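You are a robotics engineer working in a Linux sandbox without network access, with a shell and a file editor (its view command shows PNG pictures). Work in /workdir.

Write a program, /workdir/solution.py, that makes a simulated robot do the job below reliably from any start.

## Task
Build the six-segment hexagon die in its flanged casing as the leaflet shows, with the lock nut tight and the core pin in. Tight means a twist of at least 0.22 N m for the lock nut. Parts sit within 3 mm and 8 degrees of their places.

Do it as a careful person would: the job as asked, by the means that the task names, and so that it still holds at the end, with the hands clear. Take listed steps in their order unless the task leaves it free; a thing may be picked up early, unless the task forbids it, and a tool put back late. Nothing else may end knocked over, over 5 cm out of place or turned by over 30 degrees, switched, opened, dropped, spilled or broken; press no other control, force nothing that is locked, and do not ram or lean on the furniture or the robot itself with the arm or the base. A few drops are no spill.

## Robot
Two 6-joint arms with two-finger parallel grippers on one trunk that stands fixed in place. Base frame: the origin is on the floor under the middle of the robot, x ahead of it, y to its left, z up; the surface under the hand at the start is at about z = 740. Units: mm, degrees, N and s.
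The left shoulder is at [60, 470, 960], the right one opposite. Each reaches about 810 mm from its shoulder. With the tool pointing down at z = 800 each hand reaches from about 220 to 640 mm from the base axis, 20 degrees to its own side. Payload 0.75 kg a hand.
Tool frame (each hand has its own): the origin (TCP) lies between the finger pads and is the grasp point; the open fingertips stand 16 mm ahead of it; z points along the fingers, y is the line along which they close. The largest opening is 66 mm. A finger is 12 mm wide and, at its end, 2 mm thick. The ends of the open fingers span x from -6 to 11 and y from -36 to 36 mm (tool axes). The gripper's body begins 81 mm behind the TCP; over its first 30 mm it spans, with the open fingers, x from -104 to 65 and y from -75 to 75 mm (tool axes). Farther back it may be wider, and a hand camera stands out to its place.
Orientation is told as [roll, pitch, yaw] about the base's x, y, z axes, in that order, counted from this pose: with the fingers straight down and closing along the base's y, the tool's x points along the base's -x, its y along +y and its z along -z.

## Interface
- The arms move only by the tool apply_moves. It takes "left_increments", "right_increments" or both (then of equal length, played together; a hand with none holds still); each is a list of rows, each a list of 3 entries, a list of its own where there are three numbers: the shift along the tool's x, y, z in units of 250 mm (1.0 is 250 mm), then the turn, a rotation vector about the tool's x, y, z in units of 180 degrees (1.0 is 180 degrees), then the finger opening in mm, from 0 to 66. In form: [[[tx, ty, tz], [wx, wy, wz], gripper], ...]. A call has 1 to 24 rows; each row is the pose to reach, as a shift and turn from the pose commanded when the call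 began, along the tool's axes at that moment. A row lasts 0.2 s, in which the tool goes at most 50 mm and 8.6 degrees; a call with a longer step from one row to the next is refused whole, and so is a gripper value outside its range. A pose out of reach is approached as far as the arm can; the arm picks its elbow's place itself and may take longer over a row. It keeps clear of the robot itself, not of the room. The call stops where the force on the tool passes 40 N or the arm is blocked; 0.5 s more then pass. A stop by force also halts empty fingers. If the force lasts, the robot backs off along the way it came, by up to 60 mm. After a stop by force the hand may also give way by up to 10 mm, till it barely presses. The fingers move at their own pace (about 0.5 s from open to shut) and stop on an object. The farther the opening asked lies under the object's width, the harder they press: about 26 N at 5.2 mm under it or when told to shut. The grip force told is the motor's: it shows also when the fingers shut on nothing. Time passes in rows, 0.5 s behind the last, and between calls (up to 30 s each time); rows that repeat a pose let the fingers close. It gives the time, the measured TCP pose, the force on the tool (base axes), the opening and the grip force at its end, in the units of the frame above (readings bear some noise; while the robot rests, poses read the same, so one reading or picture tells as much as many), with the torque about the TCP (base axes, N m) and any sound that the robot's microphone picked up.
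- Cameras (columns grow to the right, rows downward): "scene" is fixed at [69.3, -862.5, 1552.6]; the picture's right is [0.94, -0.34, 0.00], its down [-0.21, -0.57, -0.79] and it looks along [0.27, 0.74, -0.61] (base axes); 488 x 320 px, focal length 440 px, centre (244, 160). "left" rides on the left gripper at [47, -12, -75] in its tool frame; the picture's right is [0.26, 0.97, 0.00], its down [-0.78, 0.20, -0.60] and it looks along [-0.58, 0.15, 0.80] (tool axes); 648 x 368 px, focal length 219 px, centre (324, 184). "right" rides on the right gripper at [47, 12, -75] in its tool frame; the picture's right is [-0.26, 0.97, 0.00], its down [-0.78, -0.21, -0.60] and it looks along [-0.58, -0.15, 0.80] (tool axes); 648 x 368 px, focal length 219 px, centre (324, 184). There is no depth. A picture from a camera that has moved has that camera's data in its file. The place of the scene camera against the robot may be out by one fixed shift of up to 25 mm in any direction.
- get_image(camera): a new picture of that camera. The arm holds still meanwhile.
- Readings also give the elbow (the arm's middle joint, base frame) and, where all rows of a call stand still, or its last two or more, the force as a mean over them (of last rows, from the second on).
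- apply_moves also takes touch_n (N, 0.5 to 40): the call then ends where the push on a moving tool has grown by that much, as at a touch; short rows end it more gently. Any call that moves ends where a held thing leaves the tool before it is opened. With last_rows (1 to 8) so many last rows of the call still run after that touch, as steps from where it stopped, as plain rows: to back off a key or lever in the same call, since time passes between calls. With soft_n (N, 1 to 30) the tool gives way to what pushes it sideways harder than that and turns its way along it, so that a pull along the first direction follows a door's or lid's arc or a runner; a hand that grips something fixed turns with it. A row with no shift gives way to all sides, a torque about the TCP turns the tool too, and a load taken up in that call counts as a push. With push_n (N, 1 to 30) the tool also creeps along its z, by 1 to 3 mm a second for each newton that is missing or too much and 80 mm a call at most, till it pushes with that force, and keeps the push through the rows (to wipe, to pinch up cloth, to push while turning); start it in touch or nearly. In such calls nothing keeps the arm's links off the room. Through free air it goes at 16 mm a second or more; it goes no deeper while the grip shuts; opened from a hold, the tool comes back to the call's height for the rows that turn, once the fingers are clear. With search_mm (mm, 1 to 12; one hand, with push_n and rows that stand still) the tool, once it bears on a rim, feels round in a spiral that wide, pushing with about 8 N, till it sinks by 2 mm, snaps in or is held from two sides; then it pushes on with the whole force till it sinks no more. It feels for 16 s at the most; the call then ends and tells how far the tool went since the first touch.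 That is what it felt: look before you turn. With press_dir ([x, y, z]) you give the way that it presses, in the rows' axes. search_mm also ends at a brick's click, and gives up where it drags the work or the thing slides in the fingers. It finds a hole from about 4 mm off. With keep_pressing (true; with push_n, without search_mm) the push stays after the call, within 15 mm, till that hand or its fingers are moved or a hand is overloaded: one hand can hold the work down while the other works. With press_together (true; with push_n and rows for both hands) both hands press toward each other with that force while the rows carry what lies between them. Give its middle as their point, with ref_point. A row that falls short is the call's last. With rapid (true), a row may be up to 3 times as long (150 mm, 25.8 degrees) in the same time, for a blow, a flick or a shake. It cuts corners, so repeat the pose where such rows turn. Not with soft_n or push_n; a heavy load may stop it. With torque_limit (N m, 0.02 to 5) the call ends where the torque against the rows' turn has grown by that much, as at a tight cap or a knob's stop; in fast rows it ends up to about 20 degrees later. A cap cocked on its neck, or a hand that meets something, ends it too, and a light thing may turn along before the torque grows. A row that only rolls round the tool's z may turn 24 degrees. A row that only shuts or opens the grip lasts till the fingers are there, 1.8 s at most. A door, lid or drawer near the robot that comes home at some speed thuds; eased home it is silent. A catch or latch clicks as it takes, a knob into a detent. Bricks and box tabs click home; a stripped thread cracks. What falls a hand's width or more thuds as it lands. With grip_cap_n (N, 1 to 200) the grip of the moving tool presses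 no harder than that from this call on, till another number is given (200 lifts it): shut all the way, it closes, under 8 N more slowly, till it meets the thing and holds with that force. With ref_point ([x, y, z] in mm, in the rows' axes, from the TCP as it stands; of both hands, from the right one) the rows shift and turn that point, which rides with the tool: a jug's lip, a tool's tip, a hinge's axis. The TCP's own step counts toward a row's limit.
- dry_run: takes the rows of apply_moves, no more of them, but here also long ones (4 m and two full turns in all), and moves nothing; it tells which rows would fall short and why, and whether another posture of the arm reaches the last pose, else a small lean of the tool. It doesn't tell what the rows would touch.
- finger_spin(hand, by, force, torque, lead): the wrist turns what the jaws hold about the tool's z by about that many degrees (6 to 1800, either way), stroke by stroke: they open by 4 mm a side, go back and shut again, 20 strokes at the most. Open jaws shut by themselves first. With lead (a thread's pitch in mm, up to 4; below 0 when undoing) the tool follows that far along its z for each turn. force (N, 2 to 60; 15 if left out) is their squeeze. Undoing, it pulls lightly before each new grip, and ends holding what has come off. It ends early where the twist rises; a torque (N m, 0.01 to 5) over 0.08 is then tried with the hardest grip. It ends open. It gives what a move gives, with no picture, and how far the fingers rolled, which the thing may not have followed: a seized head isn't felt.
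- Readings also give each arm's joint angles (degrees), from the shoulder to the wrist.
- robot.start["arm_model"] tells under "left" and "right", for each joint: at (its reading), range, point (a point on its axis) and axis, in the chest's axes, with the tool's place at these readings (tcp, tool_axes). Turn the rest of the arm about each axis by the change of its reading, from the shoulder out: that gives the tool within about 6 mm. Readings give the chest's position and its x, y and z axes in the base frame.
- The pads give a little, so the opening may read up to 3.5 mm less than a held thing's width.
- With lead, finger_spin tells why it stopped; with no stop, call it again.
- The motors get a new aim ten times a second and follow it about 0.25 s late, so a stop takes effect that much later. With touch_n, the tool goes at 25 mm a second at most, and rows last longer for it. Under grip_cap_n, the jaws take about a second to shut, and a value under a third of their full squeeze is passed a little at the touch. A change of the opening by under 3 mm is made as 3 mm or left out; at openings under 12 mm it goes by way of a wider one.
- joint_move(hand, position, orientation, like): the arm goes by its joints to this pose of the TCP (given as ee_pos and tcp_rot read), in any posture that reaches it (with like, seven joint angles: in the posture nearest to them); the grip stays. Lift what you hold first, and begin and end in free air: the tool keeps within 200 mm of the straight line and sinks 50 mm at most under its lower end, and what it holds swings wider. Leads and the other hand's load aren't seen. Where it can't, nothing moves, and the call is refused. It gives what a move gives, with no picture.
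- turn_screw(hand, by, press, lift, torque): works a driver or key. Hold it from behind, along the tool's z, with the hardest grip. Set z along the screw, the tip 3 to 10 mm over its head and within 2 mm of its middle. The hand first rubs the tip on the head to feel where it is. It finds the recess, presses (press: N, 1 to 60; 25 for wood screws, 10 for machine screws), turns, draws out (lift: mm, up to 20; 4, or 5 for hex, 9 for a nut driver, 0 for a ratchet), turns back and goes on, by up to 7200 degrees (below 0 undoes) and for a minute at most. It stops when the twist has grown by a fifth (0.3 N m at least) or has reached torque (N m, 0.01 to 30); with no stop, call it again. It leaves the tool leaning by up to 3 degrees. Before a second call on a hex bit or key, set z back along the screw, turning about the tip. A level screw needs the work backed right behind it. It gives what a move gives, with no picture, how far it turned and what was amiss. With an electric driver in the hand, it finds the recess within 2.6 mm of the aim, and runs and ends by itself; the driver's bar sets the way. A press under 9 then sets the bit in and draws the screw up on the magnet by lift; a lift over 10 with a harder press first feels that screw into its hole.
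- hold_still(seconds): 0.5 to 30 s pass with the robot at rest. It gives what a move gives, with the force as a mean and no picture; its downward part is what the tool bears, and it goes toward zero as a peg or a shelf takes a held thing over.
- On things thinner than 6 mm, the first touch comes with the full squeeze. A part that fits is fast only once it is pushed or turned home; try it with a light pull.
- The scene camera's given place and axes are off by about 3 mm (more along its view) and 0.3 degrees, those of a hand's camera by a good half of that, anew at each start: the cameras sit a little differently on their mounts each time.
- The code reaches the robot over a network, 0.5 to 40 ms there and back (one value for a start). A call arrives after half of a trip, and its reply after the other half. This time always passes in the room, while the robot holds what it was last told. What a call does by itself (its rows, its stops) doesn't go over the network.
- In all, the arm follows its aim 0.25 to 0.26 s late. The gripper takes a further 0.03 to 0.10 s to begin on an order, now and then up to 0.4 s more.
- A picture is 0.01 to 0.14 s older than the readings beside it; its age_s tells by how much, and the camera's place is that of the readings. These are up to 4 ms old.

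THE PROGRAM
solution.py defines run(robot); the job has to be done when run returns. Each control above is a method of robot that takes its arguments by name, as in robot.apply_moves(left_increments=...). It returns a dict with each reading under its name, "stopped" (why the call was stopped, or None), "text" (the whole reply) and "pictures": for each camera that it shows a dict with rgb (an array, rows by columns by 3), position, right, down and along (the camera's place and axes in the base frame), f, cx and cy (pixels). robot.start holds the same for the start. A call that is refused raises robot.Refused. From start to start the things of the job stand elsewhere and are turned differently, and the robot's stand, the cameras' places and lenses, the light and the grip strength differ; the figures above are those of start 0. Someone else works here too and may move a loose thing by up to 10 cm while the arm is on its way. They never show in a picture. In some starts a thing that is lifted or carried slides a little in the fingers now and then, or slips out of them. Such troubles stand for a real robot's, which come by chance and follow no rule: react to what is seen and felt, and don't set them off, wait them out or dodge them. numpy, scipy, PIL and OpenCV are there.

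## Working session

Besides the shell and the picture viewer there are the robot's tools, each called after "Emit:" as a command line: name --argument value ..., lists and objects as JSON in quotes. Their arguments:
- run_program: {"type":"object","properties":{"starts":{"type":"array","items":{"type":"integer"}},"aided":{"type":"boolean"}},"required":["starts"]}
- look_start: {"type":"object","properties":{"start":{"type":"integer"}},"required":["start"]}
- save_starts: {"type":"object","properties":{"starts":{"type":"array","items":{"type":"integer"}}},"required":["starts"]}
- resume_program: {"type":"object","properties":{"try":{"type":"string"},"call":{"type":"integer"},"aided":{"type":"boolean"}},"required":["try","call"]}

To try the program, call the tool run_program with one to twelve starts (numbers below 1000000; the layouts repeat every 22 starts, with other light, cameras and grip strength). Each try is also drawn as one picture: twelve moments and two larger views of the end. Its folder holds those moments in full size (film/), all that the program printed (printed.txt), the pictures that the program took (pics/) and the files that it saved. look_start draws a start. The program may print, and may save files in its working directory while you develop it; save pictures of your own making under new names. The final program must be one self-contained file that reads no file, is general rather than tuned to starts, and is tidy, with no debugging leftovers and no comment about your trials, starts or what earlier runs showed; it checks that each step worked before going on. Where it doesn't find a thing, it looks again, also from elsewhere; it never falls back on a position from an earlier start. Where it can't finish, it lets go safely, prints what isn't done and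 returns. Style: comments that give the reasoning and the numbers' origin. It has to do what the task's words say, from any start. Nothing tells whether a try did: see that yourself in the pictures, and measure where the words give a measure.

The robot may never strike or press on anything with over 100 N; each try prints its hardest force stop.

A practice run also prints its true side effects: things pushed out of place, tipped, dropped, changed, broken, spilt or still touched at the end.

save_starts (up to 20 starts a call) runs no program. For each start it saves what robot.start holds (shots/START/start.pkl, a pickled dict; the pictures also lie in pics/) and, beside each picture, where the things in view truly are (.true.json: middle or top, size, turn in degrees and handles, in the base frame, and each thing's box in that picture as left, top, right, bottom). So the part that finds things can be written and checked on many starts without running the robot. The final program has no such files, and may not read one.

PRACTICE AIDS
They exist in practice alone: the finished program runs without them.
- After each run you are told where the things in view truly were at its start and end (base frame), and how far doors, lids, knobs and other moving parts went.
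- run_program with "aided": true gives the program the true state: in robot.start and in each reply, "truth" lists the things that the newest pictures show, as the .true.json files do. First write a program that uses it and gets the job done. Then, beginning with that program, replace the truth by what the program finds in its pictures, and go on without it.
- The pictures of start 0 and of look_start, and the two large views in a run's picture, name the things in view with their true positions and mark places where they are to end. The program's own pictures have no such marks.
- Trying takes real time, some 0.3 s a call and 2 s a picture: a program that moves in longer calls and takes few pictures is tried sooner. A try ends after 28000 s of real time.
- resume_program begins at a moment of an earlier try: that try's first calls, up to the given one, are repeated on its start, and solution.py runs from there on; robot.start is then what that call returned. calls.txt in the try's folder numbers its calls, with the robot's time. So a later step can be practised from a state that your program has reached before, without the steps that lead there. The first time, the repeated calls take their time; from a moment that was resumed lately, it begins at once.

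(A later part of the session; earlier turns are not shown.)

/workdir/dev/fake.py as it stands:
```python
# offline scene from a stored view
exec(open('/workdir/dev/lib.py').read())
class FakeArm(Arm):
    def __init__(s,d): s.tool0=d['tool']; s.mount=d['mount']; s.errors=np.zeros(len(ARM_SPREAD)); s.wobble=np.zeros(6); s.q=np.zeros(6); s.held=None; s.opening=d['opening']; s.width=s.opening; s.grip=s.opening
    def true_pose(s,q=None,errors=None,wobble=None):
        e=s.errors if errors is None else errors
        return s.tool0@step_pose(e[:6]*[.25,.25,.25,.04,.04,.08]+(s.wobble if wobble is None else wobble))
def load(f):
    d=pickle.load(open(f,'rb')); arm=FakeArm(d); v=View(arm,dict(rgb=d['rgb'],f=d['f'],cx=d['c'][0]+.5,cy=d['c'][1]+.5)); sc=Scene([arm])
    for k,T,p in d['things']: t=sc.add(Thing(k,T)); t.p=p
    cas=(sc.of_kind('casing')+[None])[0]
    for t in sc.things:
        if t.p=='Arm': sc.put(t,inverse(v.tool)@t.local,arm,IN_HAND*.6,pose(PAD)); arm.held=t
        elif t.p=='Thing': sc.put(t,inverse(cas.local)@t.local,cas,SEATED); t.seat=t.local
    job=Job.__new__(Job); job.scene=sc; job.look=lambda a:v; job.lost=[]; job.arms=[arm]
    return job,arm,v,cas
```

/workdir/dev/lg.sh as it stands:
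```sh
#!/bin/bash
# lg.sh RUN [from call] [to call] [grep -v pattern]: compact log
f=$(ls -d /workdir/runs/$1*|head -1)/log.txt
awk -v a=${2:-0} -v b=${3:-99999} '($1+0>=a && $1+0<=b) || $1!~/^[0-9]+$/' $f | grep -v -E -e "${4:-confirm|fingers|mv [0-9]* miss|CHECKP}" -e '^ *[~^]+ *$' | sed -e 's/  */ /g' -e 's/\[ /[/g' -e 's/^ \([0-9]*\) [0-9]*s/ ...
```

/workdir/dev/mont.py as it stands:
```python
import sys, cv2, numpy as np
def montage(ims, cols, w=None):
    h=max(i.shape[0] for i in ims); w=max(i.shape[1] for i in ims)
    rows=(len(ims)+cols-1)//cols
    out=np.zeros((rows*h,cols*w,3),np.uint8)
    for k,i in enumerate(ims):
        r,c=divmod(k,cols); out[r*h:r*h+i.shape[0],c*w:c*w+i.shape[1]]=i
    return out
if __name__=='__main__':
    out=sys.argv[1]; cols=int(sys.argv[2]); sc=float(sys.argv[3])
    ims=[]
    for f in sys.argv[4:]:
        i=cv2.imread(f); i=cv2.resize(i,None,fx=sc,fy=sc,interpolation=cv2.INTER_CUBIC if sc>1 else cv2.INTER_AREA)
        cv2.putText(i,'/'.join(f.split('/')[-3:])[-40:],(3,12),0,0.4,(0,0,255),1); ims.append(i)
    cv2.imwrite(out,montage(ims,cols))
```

```bash
cd /workdir && cat src/30_shapes.py src/40_view.py
```

```text
# ---------------------------------------------------------------------------- shapes

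def polygon(corners, radius, first=0.0):
    angles = (first + np.arange(corners) * 360 / corners) * RAD
    return radius * np.c_[np.cos(angles), np.sin(angles)]


def circle(diameter):
    return polygon(48, diameter / 2)


def hexagon(across_flats):
    return polygon(6, across_flats / np.sqrt(3), 30)


def oblong(x, y):
    return np.array([[-x, -y], [x, -y], [x, y], [-x, y]]) / 2


def level(outline, z):
    return np.c_[outline, np.full(len(outline), float(z))]


class Shape:
    """A part as a camera sees it: points along its edges, and convex cells that may hide them.

    `solids` and `hollows` are stacks of (height, outline); the origin is the middle of the foot.
    The shape looks the same after a turn by `period`. Below the height `dark`, a hollow shows no edges.
    """

    def __init__(self, solids, hollows=(), period=360, dark=0):
        self.period, self.cells, self.views, edges = period, [], {}, []
        for stack, sign in [(s, 1) for s in solids] + [(h, -1) for h in hollows]:
            rims = [level(outline, z) for z, outline in stack]
            for rim in rims:
                edges += [(a, b, 0 * a, 0 * a) for a, b in zip(rim, np.roll(rim, -1, 0)) if sign > 0 or a[2] >= dark]
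            for low, high in zip(rims, rims[1:]):
                faces = np.cross(np.roll(low, -1, 0) - low, high - low)
                faces /= norm(faces, axis=1)[:, None]
                self.cells.append((np.r_[faces, [-UP, UP]], np.r_[(faces * low).sum(1), -low[0, 2], high[0, 2]], sign))
                for a, b, m, n in zip(low, high, faces, np.roll(faces, 1, 0)):
                    smooth = m @ n > .97        # such an edge shows only as part of the outline
                    edges += [(a, b, m * smooth, n * smooth)] * bool(sign > 0 or a[2] >= dark)
        rows = []
        for a, b, m, n in edges:
            count = int(round(norm(b - a) / 1.3)) or int(a[2] == b[2])
            rows += [(a + (b - a) * (k + .5) / count, (b - a) / count, m, n) for k in range(count)]
        self.points, self.tangents, self.faces, self.next_faces = np.array(rows).transpose(1, 0, 2)
        self.hull = np.concatenate([level(outline, z) for stack in solids for z, outline in stack])
        self.height = self.hull[:, 2].max()
        self.middle = (self.hull.min(0) + self.hull.max(0)) / 2
        self.radius = norm(self.hull - self.middle, axis=1).max()
        spots = grid(self.hull.min(0) + 2, self.hull.max(0), 4).reshape(-1, 3)
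        tops = spots + np.outer(self.relief(spots), UP)
        self.skin = np.r_[self.points[::4], tops[tops[:, 2] > 0]]       # where a finger could land

    def relief(self, spots):
        """The height of the material over these points of the foot's plane."""
        heights = np.arange(.25, self.height, .5)
        filled = 0
        for faces, offsets, sign in self.cells:
            within = (spots[..., :2] @ faces[:-2, :2].T <= offsets[:-2] - faces[:-2, 2] * offsets[-1]).all(-1)
            filled = filled + sign * within[..., None] * ((heights > -offsets[-2]) & (heights < offsets[-1]))
        return ((filled > 0) * (heights + .25)).max(-1)

    def hides(self, points, eye):
        """Whether the lines from these points to the eye pass through the material."""
        rays, inside = eye - points, 0
        for faces, offsets, sign in self.cells:
            rate = rays @ faces.T
            reach = (offsets - points @ faces.T) / np.where(np.abs(rate) < 1e-9, 1e-9, rate)
            leave = np.where(rate > -1e-9, reach, 1).min(1, initial=1)
            enter = np.where(rate > -1e-9, 0, reach).max(1, initial=0)
            inside = inside + sign * np.maximum(leave - enter, 0)
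        return inside * norm(rays, axis=1) > .4

    def edges(self, eye):
        """The edge points and their tangents that are in sight of the eye."""
        rays = eye - self.points
        i = np.flatnonzero((rays * self.faces).sum(1) * (rays * self.next_faces).sum(1) <= 0)
        i = i[~self.hides(self.points[i], eye)]
        return self.points[i], self.tangents[i]

    def sketch(self, eye):
        """About 60 of those points, remembered for each direction of view."""
        way = (eye - self.middle) / norm(eye - self.middle)
        key = tuple(np.rint(way * 8))
        if key not in self.views:
            points, tangents = self.edges(self.middle + 250 * np.array(key) / norm(key))
            weight = np.cumsum(norm(np.cross(tangents, way), axis=1))
            i = np.unique(np.searchsorted(weight, (np.arange(60) + .5) / 60 * weight[-1]))
            self.views[key] = points[i], tangents[i]
        return self.views[key]


# The parts' sizes were measured in the hand cameras' pictures. A small chamfer shows as one edge.
SEGMENT_SEAT = 12.9                 # from the die's axis to the middle of a seated segment
HOLE_FLOOR, POCKET_FLOOR, BOSS_TOP = 8.0, 22.0, 34.0
WEDGE = np.array([[-5.95, -3.7], [5.95, -10.6], [5.95, 10.6], [-5.95, 3.7]])     # the die's axis lies along -x
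FLANGE = np.r_[polygon(72, 46, 2.5)[np.abs(polygon(72, 46, 2.5)[:, 1]) < 28], oblong(71.2, 58.3)]
FLANGE = FLANGE[np.argsort(np.arctan2(FLANGE[:, 1], FLANGE[:, 0]))]
SHAPES = {
    "casing": Shape([[(0, FLANGE), (21.6, FLANGE)], [(21.6, circle(50)), (33, circle(50)), (BOSS_TOP, circle(48.3))]],
                    [[(21.5, hexagon(39)), (BOSS_TOP, hexagon(39))], [(HOLE_FLOOR, hexagon(14.8)), (21.5, hexagon(14.8))]], 180),
    "ejector": Shape([[(.6, hexagon(13.4)), (37.4, hexagon(13.4))]], [[(.6, circle(6.4)), (37.4, circle(6.4))]], 60),
    "segment": Shape([[(.55, WEDGE), (27.45, WEDGE)]]),
    "ring": Shape([[(0, circle(49)), (16, circle(49))]], [[(0, hexagon(39.2)), (16, hexagon(39.2))]], 60),
    "nut": Shape([[(0, circle(58)), (30, circle(58))]],
                 [[(0, circle(51)), (24, circle(51))], [(24, circle(25)), (30, circle(25))]], 0, 25),
    "pin": Shape([[(0, circle(6)), (53, circle(6))], [(53, circle(12)), (66, circle(12))]], period=0),
    "block": Shape([[(0, oblong(98, 56)), (26, oblong(98, 56))]], period=180),
}

# A finger in the tool frame, its pad at y = 0 and its back towards +y: a wedge, and a bulge at its root.
FINGER = np.array([[-.9, -.2, 16.1], [8.4, -.2, 16.1], [-.9, 2.6, 16.1], [8.4, 2.6, 16.1],
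                   [-27.8, 7.0, -60], [24.2, 7.0, -60], [24.2, 34.4, -60], [-27.8, 34.4, -60]])
FEELER = FINGER + [0, 0, 2] * (FINGER[:, 2:] > 0)       # the tips touch 2 mm ahead of what the camera shows of them
FINGER_ROOT = np.array([[x, y, z] for x in (-26, 23) for y, z in ((8, -45), (8, -75), (50, -75), (46, -48), (36, -38), (26, -38))], float)


def on_finger(points, side, opening):
    return (points + [0, opening / 2, 0]) * [1, side, 1]


# ---------------------------------------------------------------------------- pictures

class View:
    """A hand camera's picture, and the arm's readings at that time."""

    def __init__(self, arm, picture):
        self.arm, self.q, self.opening = arm, arm.q.copy(), arm.opening
        self.wobble = np.zeros(6)       # the hand's pose beyond what the arm's errors explain
        self.f, self.centre = picture["f"], np.array([picture["cx"], picture["cy"]]) - .5
        self.take(picture["rgb"])
        self.update()
        self.cover()

    def take(self, rgb):
        self.rgb, self.size = rgb, np.array(rgb.shape[1::-1])
        # The root evens out the grain, and lets edges on dark parts count.
        self.tone = cv2.GaussianBlur(16 * np.sqrt(rgb.astype(np.float32) + 6), (0, 0), .6)

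    def cover(self):
        """Marks the pixels that the fingers take up, and the picture's rim."""
        self.covered, self.marks = np.zeros(self.rgb.shape[:2], np.uint8), None
        for side in (1, -1):
            for hull in (FINGER, FINGER_ROOT):
                pixels = self.pixels(apply(inverse(self.arm.mount), on_finger(hull, side, self.opening)))
                cv2.fillConvexPoly(self.covered, cv2.convexHull(np.rint(pixels).astype(np.int32)), 1)
        self.covered = cv2.dilate(self.covered, np.ones((5, 5), np.uint8))
        self.covered[[0, 1, 2, -3, -2, -1]] = self.covered[:, [0, 1, 2, -3, -2, -1]] = 1

    def update(self):
        self.tool = self.arm.true_pose(self.q, wobble=self.wobble)
        self.T = self.tool @ self.arm.mount

    def pixels(self, points):
        """Projects points given in the camera's frame."""
        return points[..., :2] / np.maximum(points[..., 2:], 1) * self.f + self.centre

    def at(self, pixels):
        """Index of these pixels in the picture; those outside fall on its rim, which is covered."""
        i = np.rint(np.clip(pixels, 0, self.size - 1)).astype(int)
        return i[..., 1], i[..., 0]

    def spot(self, points):
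        return self.at(self.pixels(apply(inverse(self.T), points)))

    def sees(self, points, within=480):
        return (self.covered[self.spot(points)] == 0) & (norm(points - self.T[:3, 3], axis=-1) < within)

    def project_edges(self, points, tangents):
        """Pixels, normals and lengths in the picture of edge points given in the camera's frame."""
        pixels = self.pixels(points)
        along = self.pixels(points + tangents / 2) - self.pixels(points - tangents / 2)
        length = norm(along, axis=-1) + 1e-9
        return pixels, along[..., ::-1] * [1, -1] / length[..., None], length

    def crossings(self, pixels, normals, reach):
        """Along each normal, the offsets of the picture's edges and their weights (0 to 1)."""
        offsets = np.arange(-reach - 1, reach + 1.01, .5)
        profile = 0
        for shift, share in ((-1.3, .3), (0, .4), (1.3, .3)):
            line = (pixels + shift * normals[:, ::-1] * [-1, 1])[:, None] + normals[:, None] * offsets[:, None]
            profile = profile + share * cv2.remap(self.tone, line.astype(np.float32), None, cv2.INTER_CUBIC,
                                                  borderMode=cv2.BORDER_REPLICATE)
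        slope = norm(profile[:, 2:] - profile[:, :-2], axis=2)
        a, b, c = slope[:, :-2], slope[:, 1:-1], slope[:, 2:]
        peak = (b > a) & (b >= c)
        return (offsets[2:-2] + .25 * peak * (a - c) / np.minimum(a - 2 * b + c, -1e-6),
                peak * b * b / (b * b + 12 ** 2))       # grain alone gives slopes of about 4

    def edge_marks(self):
        """For eight directions, how much more of an edge runs that way at each pixel than the other ways."""
        if self.marks is None:
            soft = cv2.GaussianBlur(self.tone, (0, 0), .7)
            dx, dy = cv2.Sobel(soft, -1, 1, 0) / 8, cv2.Sobel(soft, -1, 0, 1) / 8
            xx, xy, yy = (dx * dx).sum(2), (dx * dy).sum(2), (dy * dy).sum(2)
            turns = np.arange(8, dtype=np.float32)[:, None, None] * np.pi / 4
            across = np.maximum((xx - yy) * np.cos(turns) + 2 * xy * np.sin(turns), 0)
            marks = across / (xx + yy + 8 ** 2)
            self.marks = ((marks - .5 * marks.mean(0)) * (self.covered == 0)).astype(np.float16)
            self.near_edges = cv2.blur(marks.max(0) * (self.covered == 0), (17, 17)) > .1
        return self.marks

    def blank(self, pixels, normals):
        """Takes edges that are accounted for out of the marks."""
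        marks, ways = self.edge_marks(), np.rint(heading(normals) / 22.5).astype(int)
        for offset in grid((-1, -1), (1, 1), 1).reshape(-1, 3)[:, :2]:
            for turn in (-1, 0, 1):
                marks[((ways + turn) % 8, *self.at(pixels + offset))] = 0

    def tally(self, points, tangents, shifts):
        """For edge points moved by each shift: the sum of the marks they meet, and how many are in sight."""
        T = inverse(self.T)
        points, moves = apply(T, points), (shifts @ T[:3, :3].T).astype(np.float32)[:, None]
        normals = self.project_edges(points + moves.mean(0), tangents @ T[:3, :3].T)[1]
        ways = np.rint(heading(normals) / 22.5).astype(int) % 8
        rows, columns = self.at(self.pixels(points.astype(np.float32) + moves))
        return np.array([self.edge_marks()[ways, rows, columns].sum(1, dtype=np.float32),
                         (self.covered[rows, columns] == 0).sum(1)])

    def busy(self):
        """The pixels that have edges within a part's width."""
        self.edge_marks()
        return self.near_edges

    def hues(self):
        """Green over red and green over blue, as logarithms, and the logarithm of the brightness."""
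        logs = np.log(cv2.GaussianBlur(self.rgb.astype(np.float32), (0, 0), 1) + 8)
        return logs[..., 1] - logs[..., 0], logs[..., 1] - logs[..., 2], logs.mean(2)

    def mat(self):
        """The pixels of the green mat: large smooth patches of its hue, which lies 0.15 from grey."""
        red, blue, light = self.hues()
        slope = np.hypot(cv2.Sobel(light, -1, 1, 0), cv2.Sobel(light, -1, 0, 1)) / 8
        like = (np.hypot(red - self.arm.green[0], blue - self.arm.green[1]) < .06) & (slope < .035) & (light > 4)
        like &= self.covered == 0
        _, labels, stats, _ = cv2.connectedComponentsWithStats(like.astype(np.uint8), connectivity=4)
        return (stats[:, cv2.CC_STAT_AREA] > 1000)[labels] & like

    def islands(self):
        """Rays (in the camera's frame) to whatever stands free on the mat, and its solid angles."""
        things = cv2.erode((~self.mat() | (self.covered > 0)).astype(np.uint8), np.ones((3, 3), np.uint8))
        count, labels, stats, middles = cv2.connectedComponentsWithStats(things)
        keep = np.setdiff1d(np.flatnonzero(stats[:, cv2.CC_STAT_AREA] > 30), np.r_[0, labels[self.covered > 0]])
        rays = np.c_[(middles[keep] - self.centre) / self.f, np.ones(len(keep))]
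        length = norm(rays, axis=1)
        return rays / length[:, None], stats[keep, cv2.CC_STAT_AREA] / self.f ** 2 / length ** 3


def ground(T, rays, height=TABLE):
    """Where a camera's rays meet a level plane."""
    rays = rays @ T[:3, :3].T
    return T[:3, 3] + rays * ((height - T[2, 3]) / np.minimum(rays[..., 2:], -.05))


def fit_green(arm, views):
    """Each camera has its own colour cast. The mat's hue is the usual one in the middle of the bench."""
    spots = grid((280, -80), (540, 240), 4).reshape(-1, 3) + TABLE * UP
    hues = np.concatenate([np.dstack(view.hues()[:2])[view.spot(spots[view.sees(spots)])] for view in views])
    arm.green = np.median(hues, axis=0)


def fit_mount(arm, views):
    """Finds how the camera sits on the hand, from the outline of the open fingers.

    In the median of the views the fingers stay sharp and the room behind them is wiped out.
    """
    view = copy.copy(views[0])
    view.take(np.median([v.rgb for v in views], axis=0))
    points, tangents = [], []
    for side in (1, -1):
        corners = on_finger(FINGER, side, view.opening)
        for a, b, shares in ((3, 6, (.04, .5)), (0, 4, (.04, .5)), (0, 1, (.2, .8))):
            tangents += [(corners[b] - corners[a]) / norm(corners[b] - corners[a])] * 14
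            points += [corners[a] + (corners[b] - corners[a]) * f for f in np.linspace(*shares, 14)]

    def outline(x):
        T = inverse(arm.mount @ step_pose(x * [1.3, 1.3, 1.3, .1, .1, .1]))
        return view.project_edges(apply(T, points), tangents @ T[:3, :3].T)[:2]

    x = np.zeros(6)
    for reach in (12, 7, 4, 2):
        pixels, normals = outline(x)
        offsets, strengths = view.crossings(pixels, normals, reach)
        goal = pixels + normals * offsets[np.arange(len(pixels)), strengths.argmax(1), None]
        x = least_squares(lambda x: np.r_[np.arcsinh(((outline(x)[0] - goal) * normals).sum(1) / .3) / 2, x], x).x
    arm.mount = arm.mount @ step_pose(x * [1.3, 1.3, 1.3, .1, .1, .1])
    for view in views:
        view.update()
        view.cover()
```

```bash
cd /workdir && dev/lg.sh 030_start57 560 646 'confirm|fingers|mv [0-9]* |CHECKP|truth|held|adj' | head -40; ls runs/030_start57/ | grep -v '^v[0-9]' | tr '\n' ' ' | cut -c1-600; cat dev/ov.py; cat dev/perch.py
```

```text
561 roll 228 {'push_n': 6, 'torque_limit': 0.15} -> 0.11 F [-2.2 -6.5 6.6] z 57.8 q 113
564 nut at 26.9 [(318, 15, 782, 15, 0)] [(318, 15, 757, 26, 0)]
564 > grip_nut right nut@[321.4 9.9 783.4] -114
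571 roll 228 {'push_n': 6, 'torque_limit': 0.15} -> 0.11 F [-5.6 -11.0 7.5] z 55.8 q 114
574 nut at 26.0 [(318, 17, 781, 149, 0)] [(318, 17, 757, 25, 0)]
574 > grip_nut right nut@[322.2 11.9 781.4] -114
582 !! apply_moves right joints allow a turn about the tool's z of: [210.0, -130.0] | stopped in row 11 (right hand): the torque grew by the amount asked; the c
582 roll 228 {'push_n': 6, 'torque_limit': 0.15} -> None F [1.2 1.5 -0.4] z 55.9 q -39
585 nut at 26.0 [(319, 20, 781, 80, 0)] [(319, 20, 757, 15, 0)]
585 > tighten right nut@[323.5 14.8 781.5]
585 > grip_nut right nut@[323.5 14.8 781.5] -60
589 roll 18 {'push_n': 9.9} -> 0.42 F [-1.7 -4.0 10.3] z 55.9 q -43
590 roll 8 {'push_n': 9.9} -> 0.49 F [-0.9 -1.4 9.7] z 55.5 q -36
593 nut at 26.0 [(321, 25, 781, 57, 0)] [(321, 25, 757, 3, 0)]
593 > build pin
593 > pick right pin@[501.1 -289.4 778.9] grip(lean 0 w 12)
605 > insert right [-0.0 0.0 8.0] y0 56 46 56 0 0
611 DROP pin@[324.3 18.0 844.9] casing [324.5 19.8 757.5] open 0.0
612 TROUBLE the right arm's move ended early (dropped)
612 TROUBLE the right arm's move ended early (dropped)
612 > forget pin@[325.0 19.4 845.4]
614 > seek pin [325.0 19.4 740.0]
624 > search pin (v115,v116,v117) [185.0 -120.6] [465.0 159.4]
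624 > inspect (v115,v116,v117) pin@[340.3 -46.6 744.9]
632 > inspect (v115,v116,v117) pin@[198.4 -1.4 744.9]
632 < search False 
632 > fell_on pin [325.0 19.4 740.0]
632 > find_perched pin casing@[324.7 19.6 757.6] ([324.7 19.6 748.6] y3)
645 PERCH pin on casing None [(337, -39, 745, -172, 87)] [(321, 25, 757, 3, 0)]
645 < fell_on False 
645 > survey 25
calls.txt cp117.pkl cp150.pkl cp187.pkl cp200.pkl cp231.pkl cp250.pkl cp283.pkl cp326.pkl cp361.pkl cp383.pkl cp412.pkl cp440.pkl cp468.pkl cp489.pkl cp517.pkl cp58.pkl cp593.pkl cp720.pkl cp775.pkl cp827.pkl cp88.pkl cp882.pkl film film.png log.txt perch326.pkl perch361.pkl perch645.pkl pics printed.txt solution.py survey.pkl 
# ov.py RUN zoom half v1 v2 ... : overlays of fitted edges, centred on the things near the tool
exec(open('/workdir/dev/lib.py').read())
run=glob.glob('/workdir/runs/%s*'%sys.argv[1])[0]; z=float(sys.argv[2]); ims=[]
box=[int(x) for x in sys.argv[3].split(',')]; plain=False
for n in sys.argv[4:]:
    plain=n.endswith('p'); n=int(n.rstrip('p'))
    d=pickle.load(open('%s/v%03d.pkl'%(run,n),'rb')); im=d['rgb'][box[1]:box[3],box[0]:box[2],::-1]
    im=(255*(im/255.)**.7).astype(np.uint8); im=cv2.resize(im,None,fx=z,fy=z,interpolation=cv2.INTER_CUBIC)
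    for k,T,par in d['things']*(not plain):
        C=inverse(d['T'])@T; p,_=SHAPES[k].edges(inverse(C)[:3,3]); p=apply(C,p)
        for k2,T2,_ in d['things']:
            if T2 is not T and norm(T2[:3,3]-T[:3,3])<100 and len(p): B=inverse(T2)@d['T']; p=p[~SHAPES[k2].hides(apply(B,p),B[:3,3])]
        p=p[p[:,2]>20]; px=((p[:,:2]/p[:,2:]*d['f']+d['c'])-box[:2]+.5)*z-.5
        for u in px:
            if abs(u).max()<5000: cv2.circle(im,(int(round(u[0])),int(round(u[1]))),1 if z>3 else 0,{'Arm':(0,0,255),'Thing':(255,0,255)}.get(par,(255,80,0)),-1)
    cv2.putText(im,str(n),(3,14),0,.5,(0,255,255),1); ims.append(im)
cv2.imwrite('/workdir/v/a.png',montage(ims,max(1,min(len(ims),1500//ims[0].shape[1]))))
# offline: perch.py show|test files...
exec(open('/workdir/dev/fake.py').read())
d_likely=[0]
def loadp(f):
    d=pickle.load(open(f,'rb')); views=[]; arms=[]
    for v in d['views']:
        a=FakeArm(v); arms.append(a); views.append(View(a,dict(rgb=v['rgb'],f=v['f'],cx=v['c'][0]+.5,cy=v['c'][1]+.5)))
    sc=Scene(arms); sc.cov*=1e-4; base=None
    for k,T,p,b in d['things']:
        if abs(T[:3,3]).max()<1: continue
        t=sc.add(Thing(k,T)); t.p=p; sc.put(t,T,None,ON_TABLE*.1)
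        if b: base=t
    cas=sc.of_kind('casing')[0]
    for t in sc.things:
        if t.p: sc.put(t,inverse(cas.local)@t.local,cas,SEATED); t.seat=t.local
    job=Job.__new__(Job); job.scene=sc; job.look_at=lambda *a:views; job.arms=arms; job.lost=[]
    tr=d['truth']; tr=tr['things'] if isinstance(tr,dict) else tr
    b=[u for u in tr if NAMES.get(u['name'])==base.kind]; b=min(b,key=lambda u:norm(u['centre']-base.middle())) if b else None
    off=base.middle()-b['centre'] if b else 0
    known=[t.middle() for t in sc.things if t.kind==d['kind']]
    c=[(np.array(u['centre'])+off,u['tilt']) for u in tr if NAMES.get(u['name'])==d['kind'] and all(norm(np.array(u['centre'])+off-k)>5 for k in known)]
    c=min(c,key=lambda c:norm(c[0]-base.middle())) if c else (np.zeros(3),0)
    d_likely[0]=d.get('likely',[])
    return job,views,base,d['kind'],c
def pic(job,views,base,thing,z=2.5,h=64):
    ims=[]
    for v in views:
        c=v.pixels(apply(inverse(v.T),base.middle()+10*UP)); x,y=(np.clip(c,h,v.size-h)-h).astype(int)
        im=cv2.resize((255*(v.rgb[y:y+2*h,x:x+2*h,::-1]/255.)**.8).astype(np.uint8),None,fx=z,fy=z,interpolation=cv2.INTER_CUBIC)
        if thing is not None:
            for u in (job.scene.project(v,thing,*job.scene.in_sight(v,thing))[0]-[x,y]+.5)*z-.5: cv2.circle(im,(int(round(u[0])),int(round(u[1]))),0,(0,0,255),-1)
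        ims.append(im)
    return ims+[0*ims[0]]*(4-len(ims))
if __name__=='__main__':
    ims=[]; SEEN=0
    for f in sys.argv[1:]:
        job,views,base,kind,c=loadp(f); t0=time.time(); _s=job.scene.support; S=[]
        job.scene.support=lambda v,t:(S.append((_s(v,t),norm(t.middle()-c[0]))),S[-1][0])[1]
        t=job.find_perched(kind,base,d_likely[0])
        print(f[5:],kind,'on',base.kind,len(views),'true',(c[0]-base.middle()).round().astype(int),c[1],'err %.1f tilt %d'%(norm(t.middle()-c[0]),np.degrees(np.arccos(t.local[2,2]))),' '.join('%.2f/%.0f'%s for s in sorted(S)[::-1][:6]),'%.0fs'%(time.time()-t0),flush=True)
        ims+=pic(job,views,base,t)
    cv2.imwrite('/workdir/v/a.png',montage(ims,4))
```

```bash
cd /workdir && cat src/50_scene.py
```

```text
# ---------------------------------------------------------------------------- where things are

WOBBLE = np.array([.6, .6, .6, .15, .15, .15])      # of a hand's pose, from picture to picture
MISFIT = np.array([.15, .15, .15, .3, .3, .3])      # of a part's pose, however sharp the picture
ON_TABLE = np.array([4, 4, .1, .02, .02, 8])
PERCHED = np.array([1, 1, 1, 4, 4, 4])
CLOSE = (1.5, 1.2, 1, .7, .7)       # pixels within which edges draw a fit that starts from a fine search


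def adjoint(T):
    """Turns a small step in the frame T into one in the frame that T is given in."""
    R, p = T[:3, :3], T[:3, 3]
    return np.block([[R, np.cross(p, R.T).T * RAD], [np.zeros((3, 3)), R]])


class Thing:
    """A part, with its pose relative to what carries it: the table (None), an arm or another part."""

    def __init__(self, kind, local, parent=None, shape=None):
        self.kind, self.local, self.parent = kind, local, parent
        self.shape = shape or SHAPES[kind]
        self.index = None               # of its pose among the scene's unknowns
        self.seat = None                # where it was put in the casing
        self.perched = False            # it has fallen onto another thing

    def pose(self, view=None):
        if self.parent is None:
            return self.local
        if isinstance(self.parent, Thing):
            return self.parent.pose(view) @ self.local
        return (view.tool if view and view.arm is self.parent else self.parent.true_pose()) @ self.local

    def middle(self, view=None):
        return apply(self.pose(view), self.shape.middle)

    def corners(self):
        return apply(self.pose(), self.shape.hull)


class Scene:
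    """One running estimate of the arms' errors and the parts' poses, with their joint covariance.

    A picture tells where a part's edges lie against the camera. The same parts seen from many
    postures thus tell the arms' errors too, which reach 35 mm at the fingertips.
    """

    def __init__(self, arms):
        self.arms, self.things = arms, []
        self.cov = np.diag(np.tile(ARM_SPREAD, len(arms)) ** 2)
        self.index = dict(zip(arms, np.arange(len(self.cov)).reshape(len(arms), -1)))

    def add(self, thing):
        self.things.append(thing)
        thing.index = len(self.cov) + np.arange(6)
        self.cov = np.pad(self.cov, (0, 6))
        self.put(thing, thing.local)
        return thing

    def put(self, thing, local, parent=None, spread=ON_TABLE, frame=None):
        """Starts a thing's estimate afresh."""
        thing.local, thing.parent = local, parent
        self.cov[thing.index] = self.cov[:, thing.index] = 0
        self.loosen(thing, spread, frame)

    def loosen(self, thing, spread, frame=None):
        """Allows that the thing may have shifted by this much. The spread is along the axes of `frame`,
        a pose in the parent's frame; without one, along the parent's axes at the thing's own place."""
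        A = adjoint(inverse(thing.local) @ (pose(thing.local[:3, 3]) if frame is None else frame)) * spread
        self.cov[np.ix_(thing.index, thing.index)] += A @ A.T

    def of_kind(self, kind):
        return [thing for thing in self.things if thing.kind == kind]

    def revise(self, thing, local, spread, frame=None):
        """A search has put the thing at `local`; the old estimate stays within the new one's doubt."""
        leap = pose_step(inverse(local) @ thing.local)
        thing.local = local
        self.loosen(thing, spread, frame)
        self.cov[np.ix_(thing.index, thing.index)] += np.outer(leap, leap)

    def family(self, thing):
        return [thing] + [other for other in self.things if other.parent is thing]

    def in_sight(self, view, thing):
        """The thing's edge points and tangents that the view should show, in the thing's frame."""
        T = inverse(view.T) @ thing.pose(view)
        middle = apply(T, thing.shape.middle)
        if not 20 < middle[2] < 450 or isinstance(thing.parent, Arm) and thing.parent is not view.arm:
            return np.zeros((2, 0, 3))
        points, tangents = thing.shape.edges(inverse(T)[:3, 3])
        seen = apply(T, points)
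        i = np.flatnonzero((seen[:, 2] > 20) & (view.covered[view.at(view.pixels(seen))] == 0))
        for other in self.things:
            back = inverse(other.pose(view)) @ view.T
            if other is not thing and len(i):
                there = apply(inverse(back), other.shape.middle)
                if norm(there - middle * (there @ middle) / (middle @ middle)) < other.shape.radius + thing.shape.radius:
                    i = i[~other.shape.hides(apply(back, seen[i]), back[:3, 3])]
        return points[i], tangents[i]

    @staticmethod
    def project(view, thing, points, tangents):
        T = inverse(view.T) @ thing.pose(view)
        return view.project_edges(apply(T, points), tangents @ T[:3, :3].T)

    def support(self, views, thing):
        """The share of the edges of a thing, and of the parts in it, that the pictures bear out. Each picture
        counts with the direction in which that share is least, so that a line on the bench passes for no part."""
        found, total, ways = 0, 20, polygon(12, 1)[:6].T
        for view in views:
            edges = [self.project(view, part, *self.in_sight(view, part)) for part in self.family(thing)]
            pixels, normals, length = map(np.concatenate, zip(*edges))
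            if len(pixels):
                offsets, strengths = view.crossings(pixels, normals, 2)
                shown, weights = (strengths * (np.abs(offsets) < 1.1)).max(1), length * (normals @ ways).T ** 2
                found += length.sum() * (weights @ shown / (weights.sum(1) + 1e-9)).min()
                total += length.sum()
        return found / total

    def likely_poses(self, views, thing, turn):
        """Tries a thing's edges, and those of the parts in it, at all places within 11 mm.
        Gives the three best; small shifts are the likelier."""
        shifts, centre = grid((-11.2, -11.2), (11.2, 11.2), .8).reshape(-1, 3), pose(thing.middle())
        yaws = np.arange(-turn, turn + 1, 2 if thing.shape.radius > 30 else 4)
        yaws = yaws if thing.shape.period or lies(thing.local) else np.zeros(1)
        moves = [centre @ pose(R=about(2, yaw)) @ inverse(centre) for yaw in yaws]
        tallies = np.zeros((2, len(yaws), len(shifts)))
        for view in views:
            edges = [(part.pose(), *self.in_sight(view, part)) for part in self.family(thing)]
            points = np.concatenate([apply(T, points) for T, points, _ in edges])
            tangents = np.concatenate([tangents @ T[:3, :3].T for T, _, tangents in edges])
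            some = slice(None, None, len(points) // 200 + 1)
            for k, T in enumerate(moves if len(points) else []):
                tallies[:, k] += view.tally(apply(T, points[some]), tangents[some] @ T[:3, :3].T, shifts)
        scores = tallies[0] / (tallies[1] + 25) - .004 * norm(shifts, axis=1) - .001 * np.abs(yaws)[:, None]
        poses = []
        for _ in range(3):
            k, i = np.unravel_index(scores.argmax(), scores.shape)
            poses.append(pose(shifts[i]) @ moves[k] @ thing.local)
            scores[:, norm(shifts - shifts[i], axis=1) < 1.7] = -1
        return poses

    def track(self, views, thing, spread, turn=16, others=()):
        """Fits a thing on the table, which may have been shifted, and its neighbours; gives its support.
        Bright metal hides some edges and mirrors others, so the best of several fits is kept.
        Quite `others` poses have to fit clearly better."""
        near = [t for t in self.things if norm(t.middle() - thing.middle()) < 150 and not isinstance(t.parent, Arm)]
        fields = [(owner, name) for owners, name in ((self.arms, "errors"), (self.arms, "wobble"), (views, "wobble"),
                                                     (self.things, "local"), ([self], "cov")) for owner in owners]

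        def state():
            return [getattr(*field).copy() for field in fields]

        def restore(values):
            for field, value in zip(fields, values):
                setattr(*field, value.copy())
            for view in views:
                view.update()

        before, place, fits = state(), thing.middle(), []
        likely = [thing.local] + self.likely_poses(views, thing, turn)
        for k, local in enumerate(likely + list(others)):
            restore(before)
            self.revise(thing, local, spread) if k < len(likely) else self.put(thing, local)
            self.adjust(views, near, CLOSE)
            support = self.support(views, thing)
            fits.append((support - .008 * norm(thing.middle() - place) - .08 * (k >= len(likely)), support, state()))
        _, support, best = max(fits, key=lambda fit: fit[0])
        restore(best)
        return support

    def adjust(self, views, things, widths=(2.5, 1.8, 1.3, 1, .7, .7), fresh=True):
        """Fits the things' edges to the pictures. Each edge point is drawn to the picture's edges
        near it, within a width (in pixels) that narrows round by round. Only `fresh` pictures
        tell about the arms too; others have done so before."""
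        n, errors = len(self.cov), len(ARM_SPREAD)
        prior = np.diag(np.r_[np.zeros(n), np.tile(WOBBLE ** -2, len(views))])
        prior[:n, :n] = np.linalg.inv(self.cov)
        total = np.zeros(len(prior))
        by_errors = [np.array([pose_step(inverse(v.tool) @ v.arm.true_pose(v.q, v.arm.errors + d, v.wobble))
                               for d in np.eye(errors) * .1]).T / .1 for v in views]
        edges = [[(thing, *self.in_sight(view, thing)) for thing in things] for view in views]
        for width in widths:
            fits = []
            for k, view in enumerate(views):
                for thing, points, tangents in edges[k]:
                    if len(points) < 8:
                        continue
                    T = inverse(view.T) @ thing.pose(view)
                    pixels, normals, length = self.project(view, thing, points, tangents)
                    M = np.zeros((6, len(prior)))       # how the unknowns move the thing against the camera
                    M[:, thing.index] = np.eye(6)
                    if isinstance(thing.parent, Thing):
                        M[:, thing.parent.index] = adjoint(inverse(thing.local))
                    if fresh and thing.parent is not view.arm:
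                        by_tool = -adjoint(inverse(thing.pose(view)) @ view.tool)
                        M[:, self.index[view.arm]] = by_tool @ by_errors[k]
                        M[:, n + 6 * k:n + 6 * k + 6] = by_tool
                    outward = (normals * (pixels - view.centre)).sum(1) / view.f
                    push = np.c_[normals, -outward] * view.f / apply(T, points)[:, 2:] @ T[:3, :3]
                    J = np.c_[push, np.cross(points, push) * RAD]
                    # The size of a small part in the fingers tells little about its distance.
                    ray = np.r_[inverse(T)[:3, 3] - thing.shape.middle, 0, 0, 0] * .5 / thing.shape.radius
                    misfit = np.diag(MISFIT ** 2) + np.outer(ray, ray) * (thing.parent is view.arm)
                    # Points count as independent, and good to 0.6 px, from 3 px apart.
                    fits.append((M, J, misfit, np.minimum(length / 3, 1) / .6 ** 2,
                                 *view.crossings(pixels, normals, np.ceil(2.5 * width + 1))))
            step = np.zeros(len(prior))
            for _ in range(4):
                H, g = prior.copy(), -prior @ total
                for M, J, misfit, share, offsets, strengths in fits:
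                    pull = strengths * np.exp(-.5 * ((offsets - (J @ (M @ step))[:, None]) / width) ** 2)
                    weight = share * pull.sum(1) / (pull.sum(1) + .25)
                    goal = (pull * offsets).sum(1) / (pull.sum(1) + 1e-9)
                    h = (J.T * weight) @ J
                    soften = M.T @ np.linalg.inv(np.eye(6) + h @ misfit)
                    H += soften @ h @ M
                    g += soften @ ((J.T * weight) @ goal)
                step = np.linalg.solve(H, g)
            total += step
            for arm in self.arms:
                arm.errors = arm.errors + step[self.index[arm]]
            for thing in self.things:
                thing.local = thing.local @ step_pose(step[thing.index])
            for k, view in enumerate(views):
                view.wobble += step[n + 6 * k:n + 6 * k + 6]
                view.update()
        for view in views:
            if np.array_equal(view.q, view.arm.q):
                view.arm.wobble = view.wobble.copy()
        self.cov = np.linalg.inv(H)[:n, :n]
        self.cov = (self.cov + self.cov.T) / 2

    def rough_out(self, views):
        """A first estimate of the arms' errors: those at which the pictures agree best on where the
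        islands on the mat lie, whose middles are about 14 mm above it. Gives those places.

        Which island is which is not known, so the fit is started from many guesses."""
        islands = [view.islands() for view in views]
        spread = np.kron(np.eye(len(self.arms)), np.diag(ARM_SPREAD)[:, :9])

        def places(x):
            errors = spread @ x
            return np.concatenate([ground(v.arm.true_pose(v.q, errors[self.index[v.arm]]) @ v.arm.mount, rays, TABLE + 14)
                                   for v, (rays, _) in zip(views, islands)])

        unit = np.eye(spread.shape[1])
        spots = places(0 * unit[0])
        shifts = np.stack([places(x) - spots for x in unit], -1)
        owner = np.repeat(np.arange(len(views)), [len(rays) for rays, _ in islands])
        distance = norm(spots - np.array([view.T[:3, 3] for view in views])[owner], axis=1)
        size = distance * np.sqrt(np.concatenate([area for _, area in islands]))
        size[(size < 14) | (distance > 450)] = np.nan
        a, b = np.nonzero((owner[:, None] < owner) & (np.abs(np.log(size[:, None] / size)) < .35)
                          & (norm(spots[:, None] - spots, axis=2) < 90))
        gaps, J = spots[a] - spots[b], shifts[a] - shifts[b]
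        x = np.random.default_rng(0).normal(size=(100, len(unit)))
        for width in (14, 14, 10, 10, 7, 7, 5, 5, 4, 4):
            fit = np.exp(-.5 * ((gaps + np.tensordot(x, J, (1, 2))) ** 2).sum(2) / width ** 2)
            H = np.tensordot(fit, J.transpose(0, 2, 1) @ J, 1) + unit * width ** 2
            x = -np.linalg.solve(H, (fit @ np.einsum("pi,pik->pk", gaps, J))[..., None])[..., 0]
        best = (fit.sum(1) - .25 * (x * x).sum(1)).argmax()
        for arm in self.arms:
            arm.errors = (spread @ x[best])[self.index[arm]]
        for view in views:
            view.update()
        spots, agreed = places(x[best]), []
        for i in a[np.argsort(-fit[best])][:(fit[best] > .1).sum()]:
            agreed += [spots[i]] * all(norm(spots[i] - spot) > 20 for spot in agreed)
        return agreed
```

```bash
cd /workdir && dev/lg.sh 030_start57 624 632 'fingers|mv [0-9]* |CHECKP|truth' | head -20; ls runs/030_start57/pics | sed -n '1,3p;$p'; ls runs/030_start57/pics | wc -l; ls runs/030_start57/ | grep -E '^v1[12][0-9]' | tr '\n' ' '; cat dev/fake.py; cat dev/lib.py
```

```text
624 > search pin (v115,v116,v117) [185.0 -120.6] [465.0 159.4]
624 adj v117 tool [-0.0 0.3 -0.0 -0.1 0.2 -0.0] 
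624 > inspect (v115,v116,v117) pin@[340.3 -46.6 744.9]
624 adj v117 tool [0.0 0.0 0.0 0.0 0.0 0.0] 
632 > confirm (v118,v119,v120) pin@[341.3 -44.2 744.9]
632 adj v120 tool [-0.5 -0.2 0.5 -0.0 0.1 0.1] cas 0.71 d0.3 pin 0.32 d7.1
632 < confirm 0.32 
632 > inspect (v115,v116,v117) pin@[198.4 -1.4 744.9]
632 adj v117 tool [-0.1 -0.0 0.0 -0.0 0.0 0.0] 
632 < search False 
632 > fell_on pin [325.0 19.4 740.0]
632 > find_perched pin casing@[324.7 19.6 757.6] ([324.7 19.6 748.6] y3)
000_left.json
000_left.png
000_right.json
999_right.png
452
v110.pkl v111.pkl v112.pkl v113.pkl v114.pkl v115.pkl v116.pkl v117.pkl v118.pkl v119.pkl v120.pkl # offline scene from a stored view
exec(open('/workdir/dev/lib.py').read())
class FakeArm(Arm):
    def __init__(s,d): s.tool0=d['tool']; s.mount=d['mount']; s.errors=np.zeros(len(ARM_SPREAD)); s.wobble=np.zeros(6); s.q=np.zeros(6); s.held=None; s.opening=d['opening']; s.width=s.opening; s.grip=s.opening
    def true_pose(s,q=None,errors=None,wobble=None):
        e=s.errors if errors is None else errors
        return s.tool0@step_pose(e[:6]*[.25,.25,.25,.04,.04,.08]+(s.wobble if wobble is None else wobble))
def load(f):
    d=pickle.load(open(f,'rb')); arm=FakeArm(d); v=View(arm,dict(rgb=d['rgb'],f=d['f'],cx=d['c'][0]+.5,cy=d['c'][1]+.5)); sc=Scene([arm])
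    for k,T,p in d['things']: t=sc.add(Thing(k,T)); t.p=p
    cas=(sc.of_kind('casing')+[None])[0]
    for t in sc.things:
        if t.p=='Arm': sc.put(t,inverse(v.tool)@t.local,arm,IN_HAND*.6,pose(PAD)); arm.held=t
        elif t.p=='Thing': sc.put(t,inverse(cas.local)@t.local,cas,SEATED); t.seat=t.local
    job=Job.__new__(Job); job.scene=sc; job.look=lambda a:v; job.lost=[]; job.arms=[arm]
    return job,arm,v,cas
import sys,pickle,json,glob,time; sys.path.insert(0,'/workdir/dev')
for _f in sorted(glob.glob('/workdir/src/*.py')): exec(compile(open(_f).read(),_f,'exec'))
from mont import montage
np.set_printoptions(precision=2,suppress=True,linewidth=220,floatmode='fixed',sign=' ')
NAMES={'flanged casing':'casing','hex ejector':'ejector','carbide segment':'segment','clamp ring':'ring','lock nut':'nut','core pin':'pin','pin block':'block'}
def truth(s):
    out={}
    for f in glob.glob(f'/workdir/shots/{s%22}/pics/*.true.json'):
        for t in json.load(open(f))['things']: out[(t['name'],*t['centre'])]=t
    return [(NAMES.get(t['name'],t['name']),np.array(t['centre']),t['yaw'],t['tilt']) for t in out.values()]
def survey(s):
    st,LOG=pickle.load(open(glob.glob(f'/workdir/runs/*_start{s}/survey.pkl')[0],'rb'))
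    class R: start=st
    arms={n:Arm(R,n) for n in ('left','right')}; views=[]
    for n,tag,pic,q,o in LOG:
        arms[n].q=q; arms[n].opening=o; views.append(View(arms[n],pic))
    return R,list(arms.values()),views
def ortho(v,im=None,box=(150,800,-550,600),sc=1.5,z=740):
    X,Y=np.meshgrid(np.arange(box[1],box[0],-sc),np.arange(box[3],box[2],-sc),indexing='ij'); P=np.stack([X,Y,X*0+z],-1)
    return (v.rgb[:,:,::-1] if im is None else im)[v.spot(P)],v.sees(P)
import types
def loadview(f):
    d=pickle.load(open(f,'rb')); v=View.__new__(View); v.f=d['f']; v.centre=d['c']; v.T=d['T']; v.tool=d['tool']; v.opening=d['opening']; v.arm=types.SimpleNamespace(mount=d['mount']); v.take(d['rgb']); v.cover(); v.things=d['things']; return v
```

```bash
cd /workdir && python3 dev/ov.py 030_start57 2.2 220,100,440,290 118p 119p 120p 118 119 120
```

```text
(no output)
```

View /workdir/v/a.png

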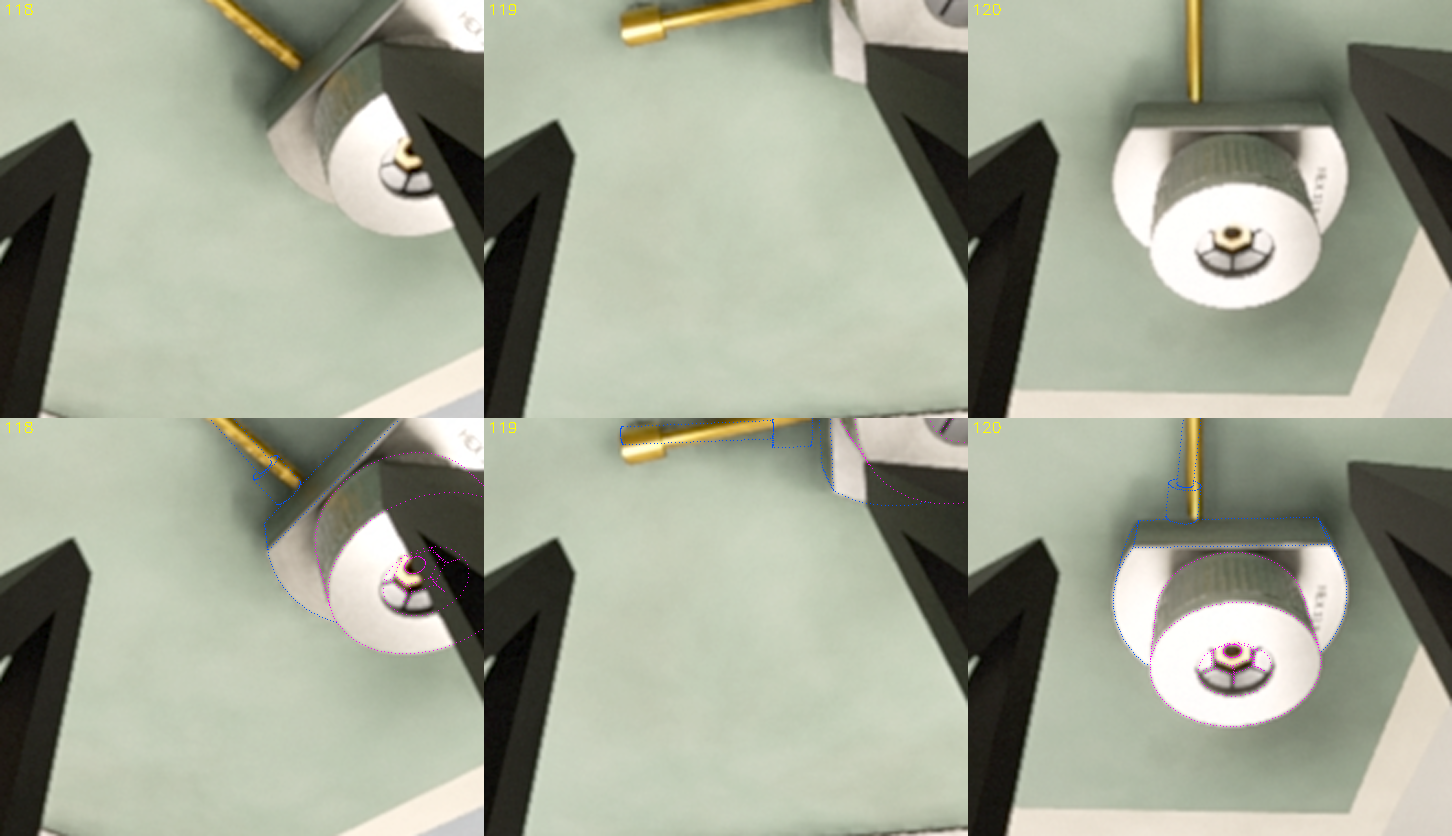

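```bash
cd /workdir && ls runs/030_start57/pics | grep png | sort -n | tr '\n' ' ' | cut -c1-1500; echo; cat runs/030_start57/pics/999_right.json | tr -d ' \n' | cut -c1-600; echo; sed -n '620,634p' runs/030_start57/calls.txt | cut -c1-100; cat dev/an22.py
```

```text
000_left.png 000_right.png 000_scene.png 009_left.png 013_left.png 016_left.png 020_left.png 024_left.png 027_left.png 031_left.png 035_left.png 037_left.png 043_right.png 047_right.png 050_right.png 054_right.png 058_right.png 061_right.png 065_right.png 069_right.png 072_right.png 077_right.png 081_right.png 090_right.png 093_right.png 096_right.png 107_right.png 112_right.png 114_right.png 123_right.png 127_right.png 129_right.png 147_right.png 149_right.png 162_right.png 165_right.png 167_right.png 186_right.png 188_right.png 198_right.png 201_right.png 203_right.png 224_right.png 227_right.png 239_right.png 241_right.png 251_right.png 254_right.png 256_right.png 272_right.png 274_right.png 286_right.png 294_left.png 296_left.png 304_left.png 307_left.png 310_left.png 328_left.png 330_left.png 339_left.png 350_left.png 352_left.png 355_left.png 358_left.png 360_left.png 363_left.png 367_left.png 373_left.png 375_left.png 386_left.png 388_left.png 391_left.png 394_left.png 396_left.png 400_left.png 404_left.png 409_left.png 411_left.png 420_left.png 427_left.png 433_left.png 435_left.png 443_left.png 446_left.png 448_left.png 467_right.png 469_right.png 481_right.png 485_right.png 487_right.png 491_right.png 493_right.png 503_right.png 506_right.png 508_right.png 516_right.png 520_right.png 522_right.png 530_right.png 537_right.png 541_right.png 543_right.png 551_right.png 554_right.png 556_right.png 566_right.png 571_right.png 583_right.png 595_right.png 606_right.png 615

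{"position":[240.9,-147.8,998.6],"right":[0.6454,0.7621,-0.0509],"down":[0.7141,-0.5785,0.394],"along":[0.2708,-0.2907,-0.9177],"f":219.3,"cx":324.0,"cy":184.0,"age_s":0.128}

620 1153.1 s apply_moves
621 1153.1 s get_image
622 1157.6 s apply_moves
623 1159.2 s apply_moves
624 1159.2 s get_image
625 1164.4 s apply_moves
626 1164.4 s get_image
627 1167.4 s apply_moves
628 1168.9 s apply_moves
629 1168.9 s get_image
630 1173.3 s apply_moves
631 1174.8 s apply_moves
632 1174.8 s get_image
633 1179.1 s apply_moves
634 1180.7 s apply_moves
# offline: plan for a perched part from a dump
exec(open('/workdir/dev/perch.py').read().split("if __name__")[0]); _h=open('/workdir/dev/hooks.py').read()
f=sys.argv[1]; job0,views,base,kind,c=loadp(f); cache=f+'.pose'
import os
if not os.path.exists(cache): pickle.dump(job0.find_perched(kind,base,d_likely[0]).local,open(cache,'wb'))
exec(_h); Dev.out=open('/dev/null','w')
class R: pass
job=restore(R,sys.argv[2]); job.scene.things=[t for t in job.scene.things if t.kind!=kind or t.parent is not None]
t=job.scene.add(Thing(kind,pickle.load(open(cache,'rb')))); t.perched=True; t0=time.time()
plan=job.best_plan([t], {arm: job.stations(arm, t) for arm in job.arms}, "carry")
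_,arm,grip,place=plan; T=t.pose()@grip.tool; print(arm.name,brief(grip),T[:3,2],T[:3,1],job.clearance(T,grip.opening,t),brief(place),place[:3,2],time.time()-t0)
```

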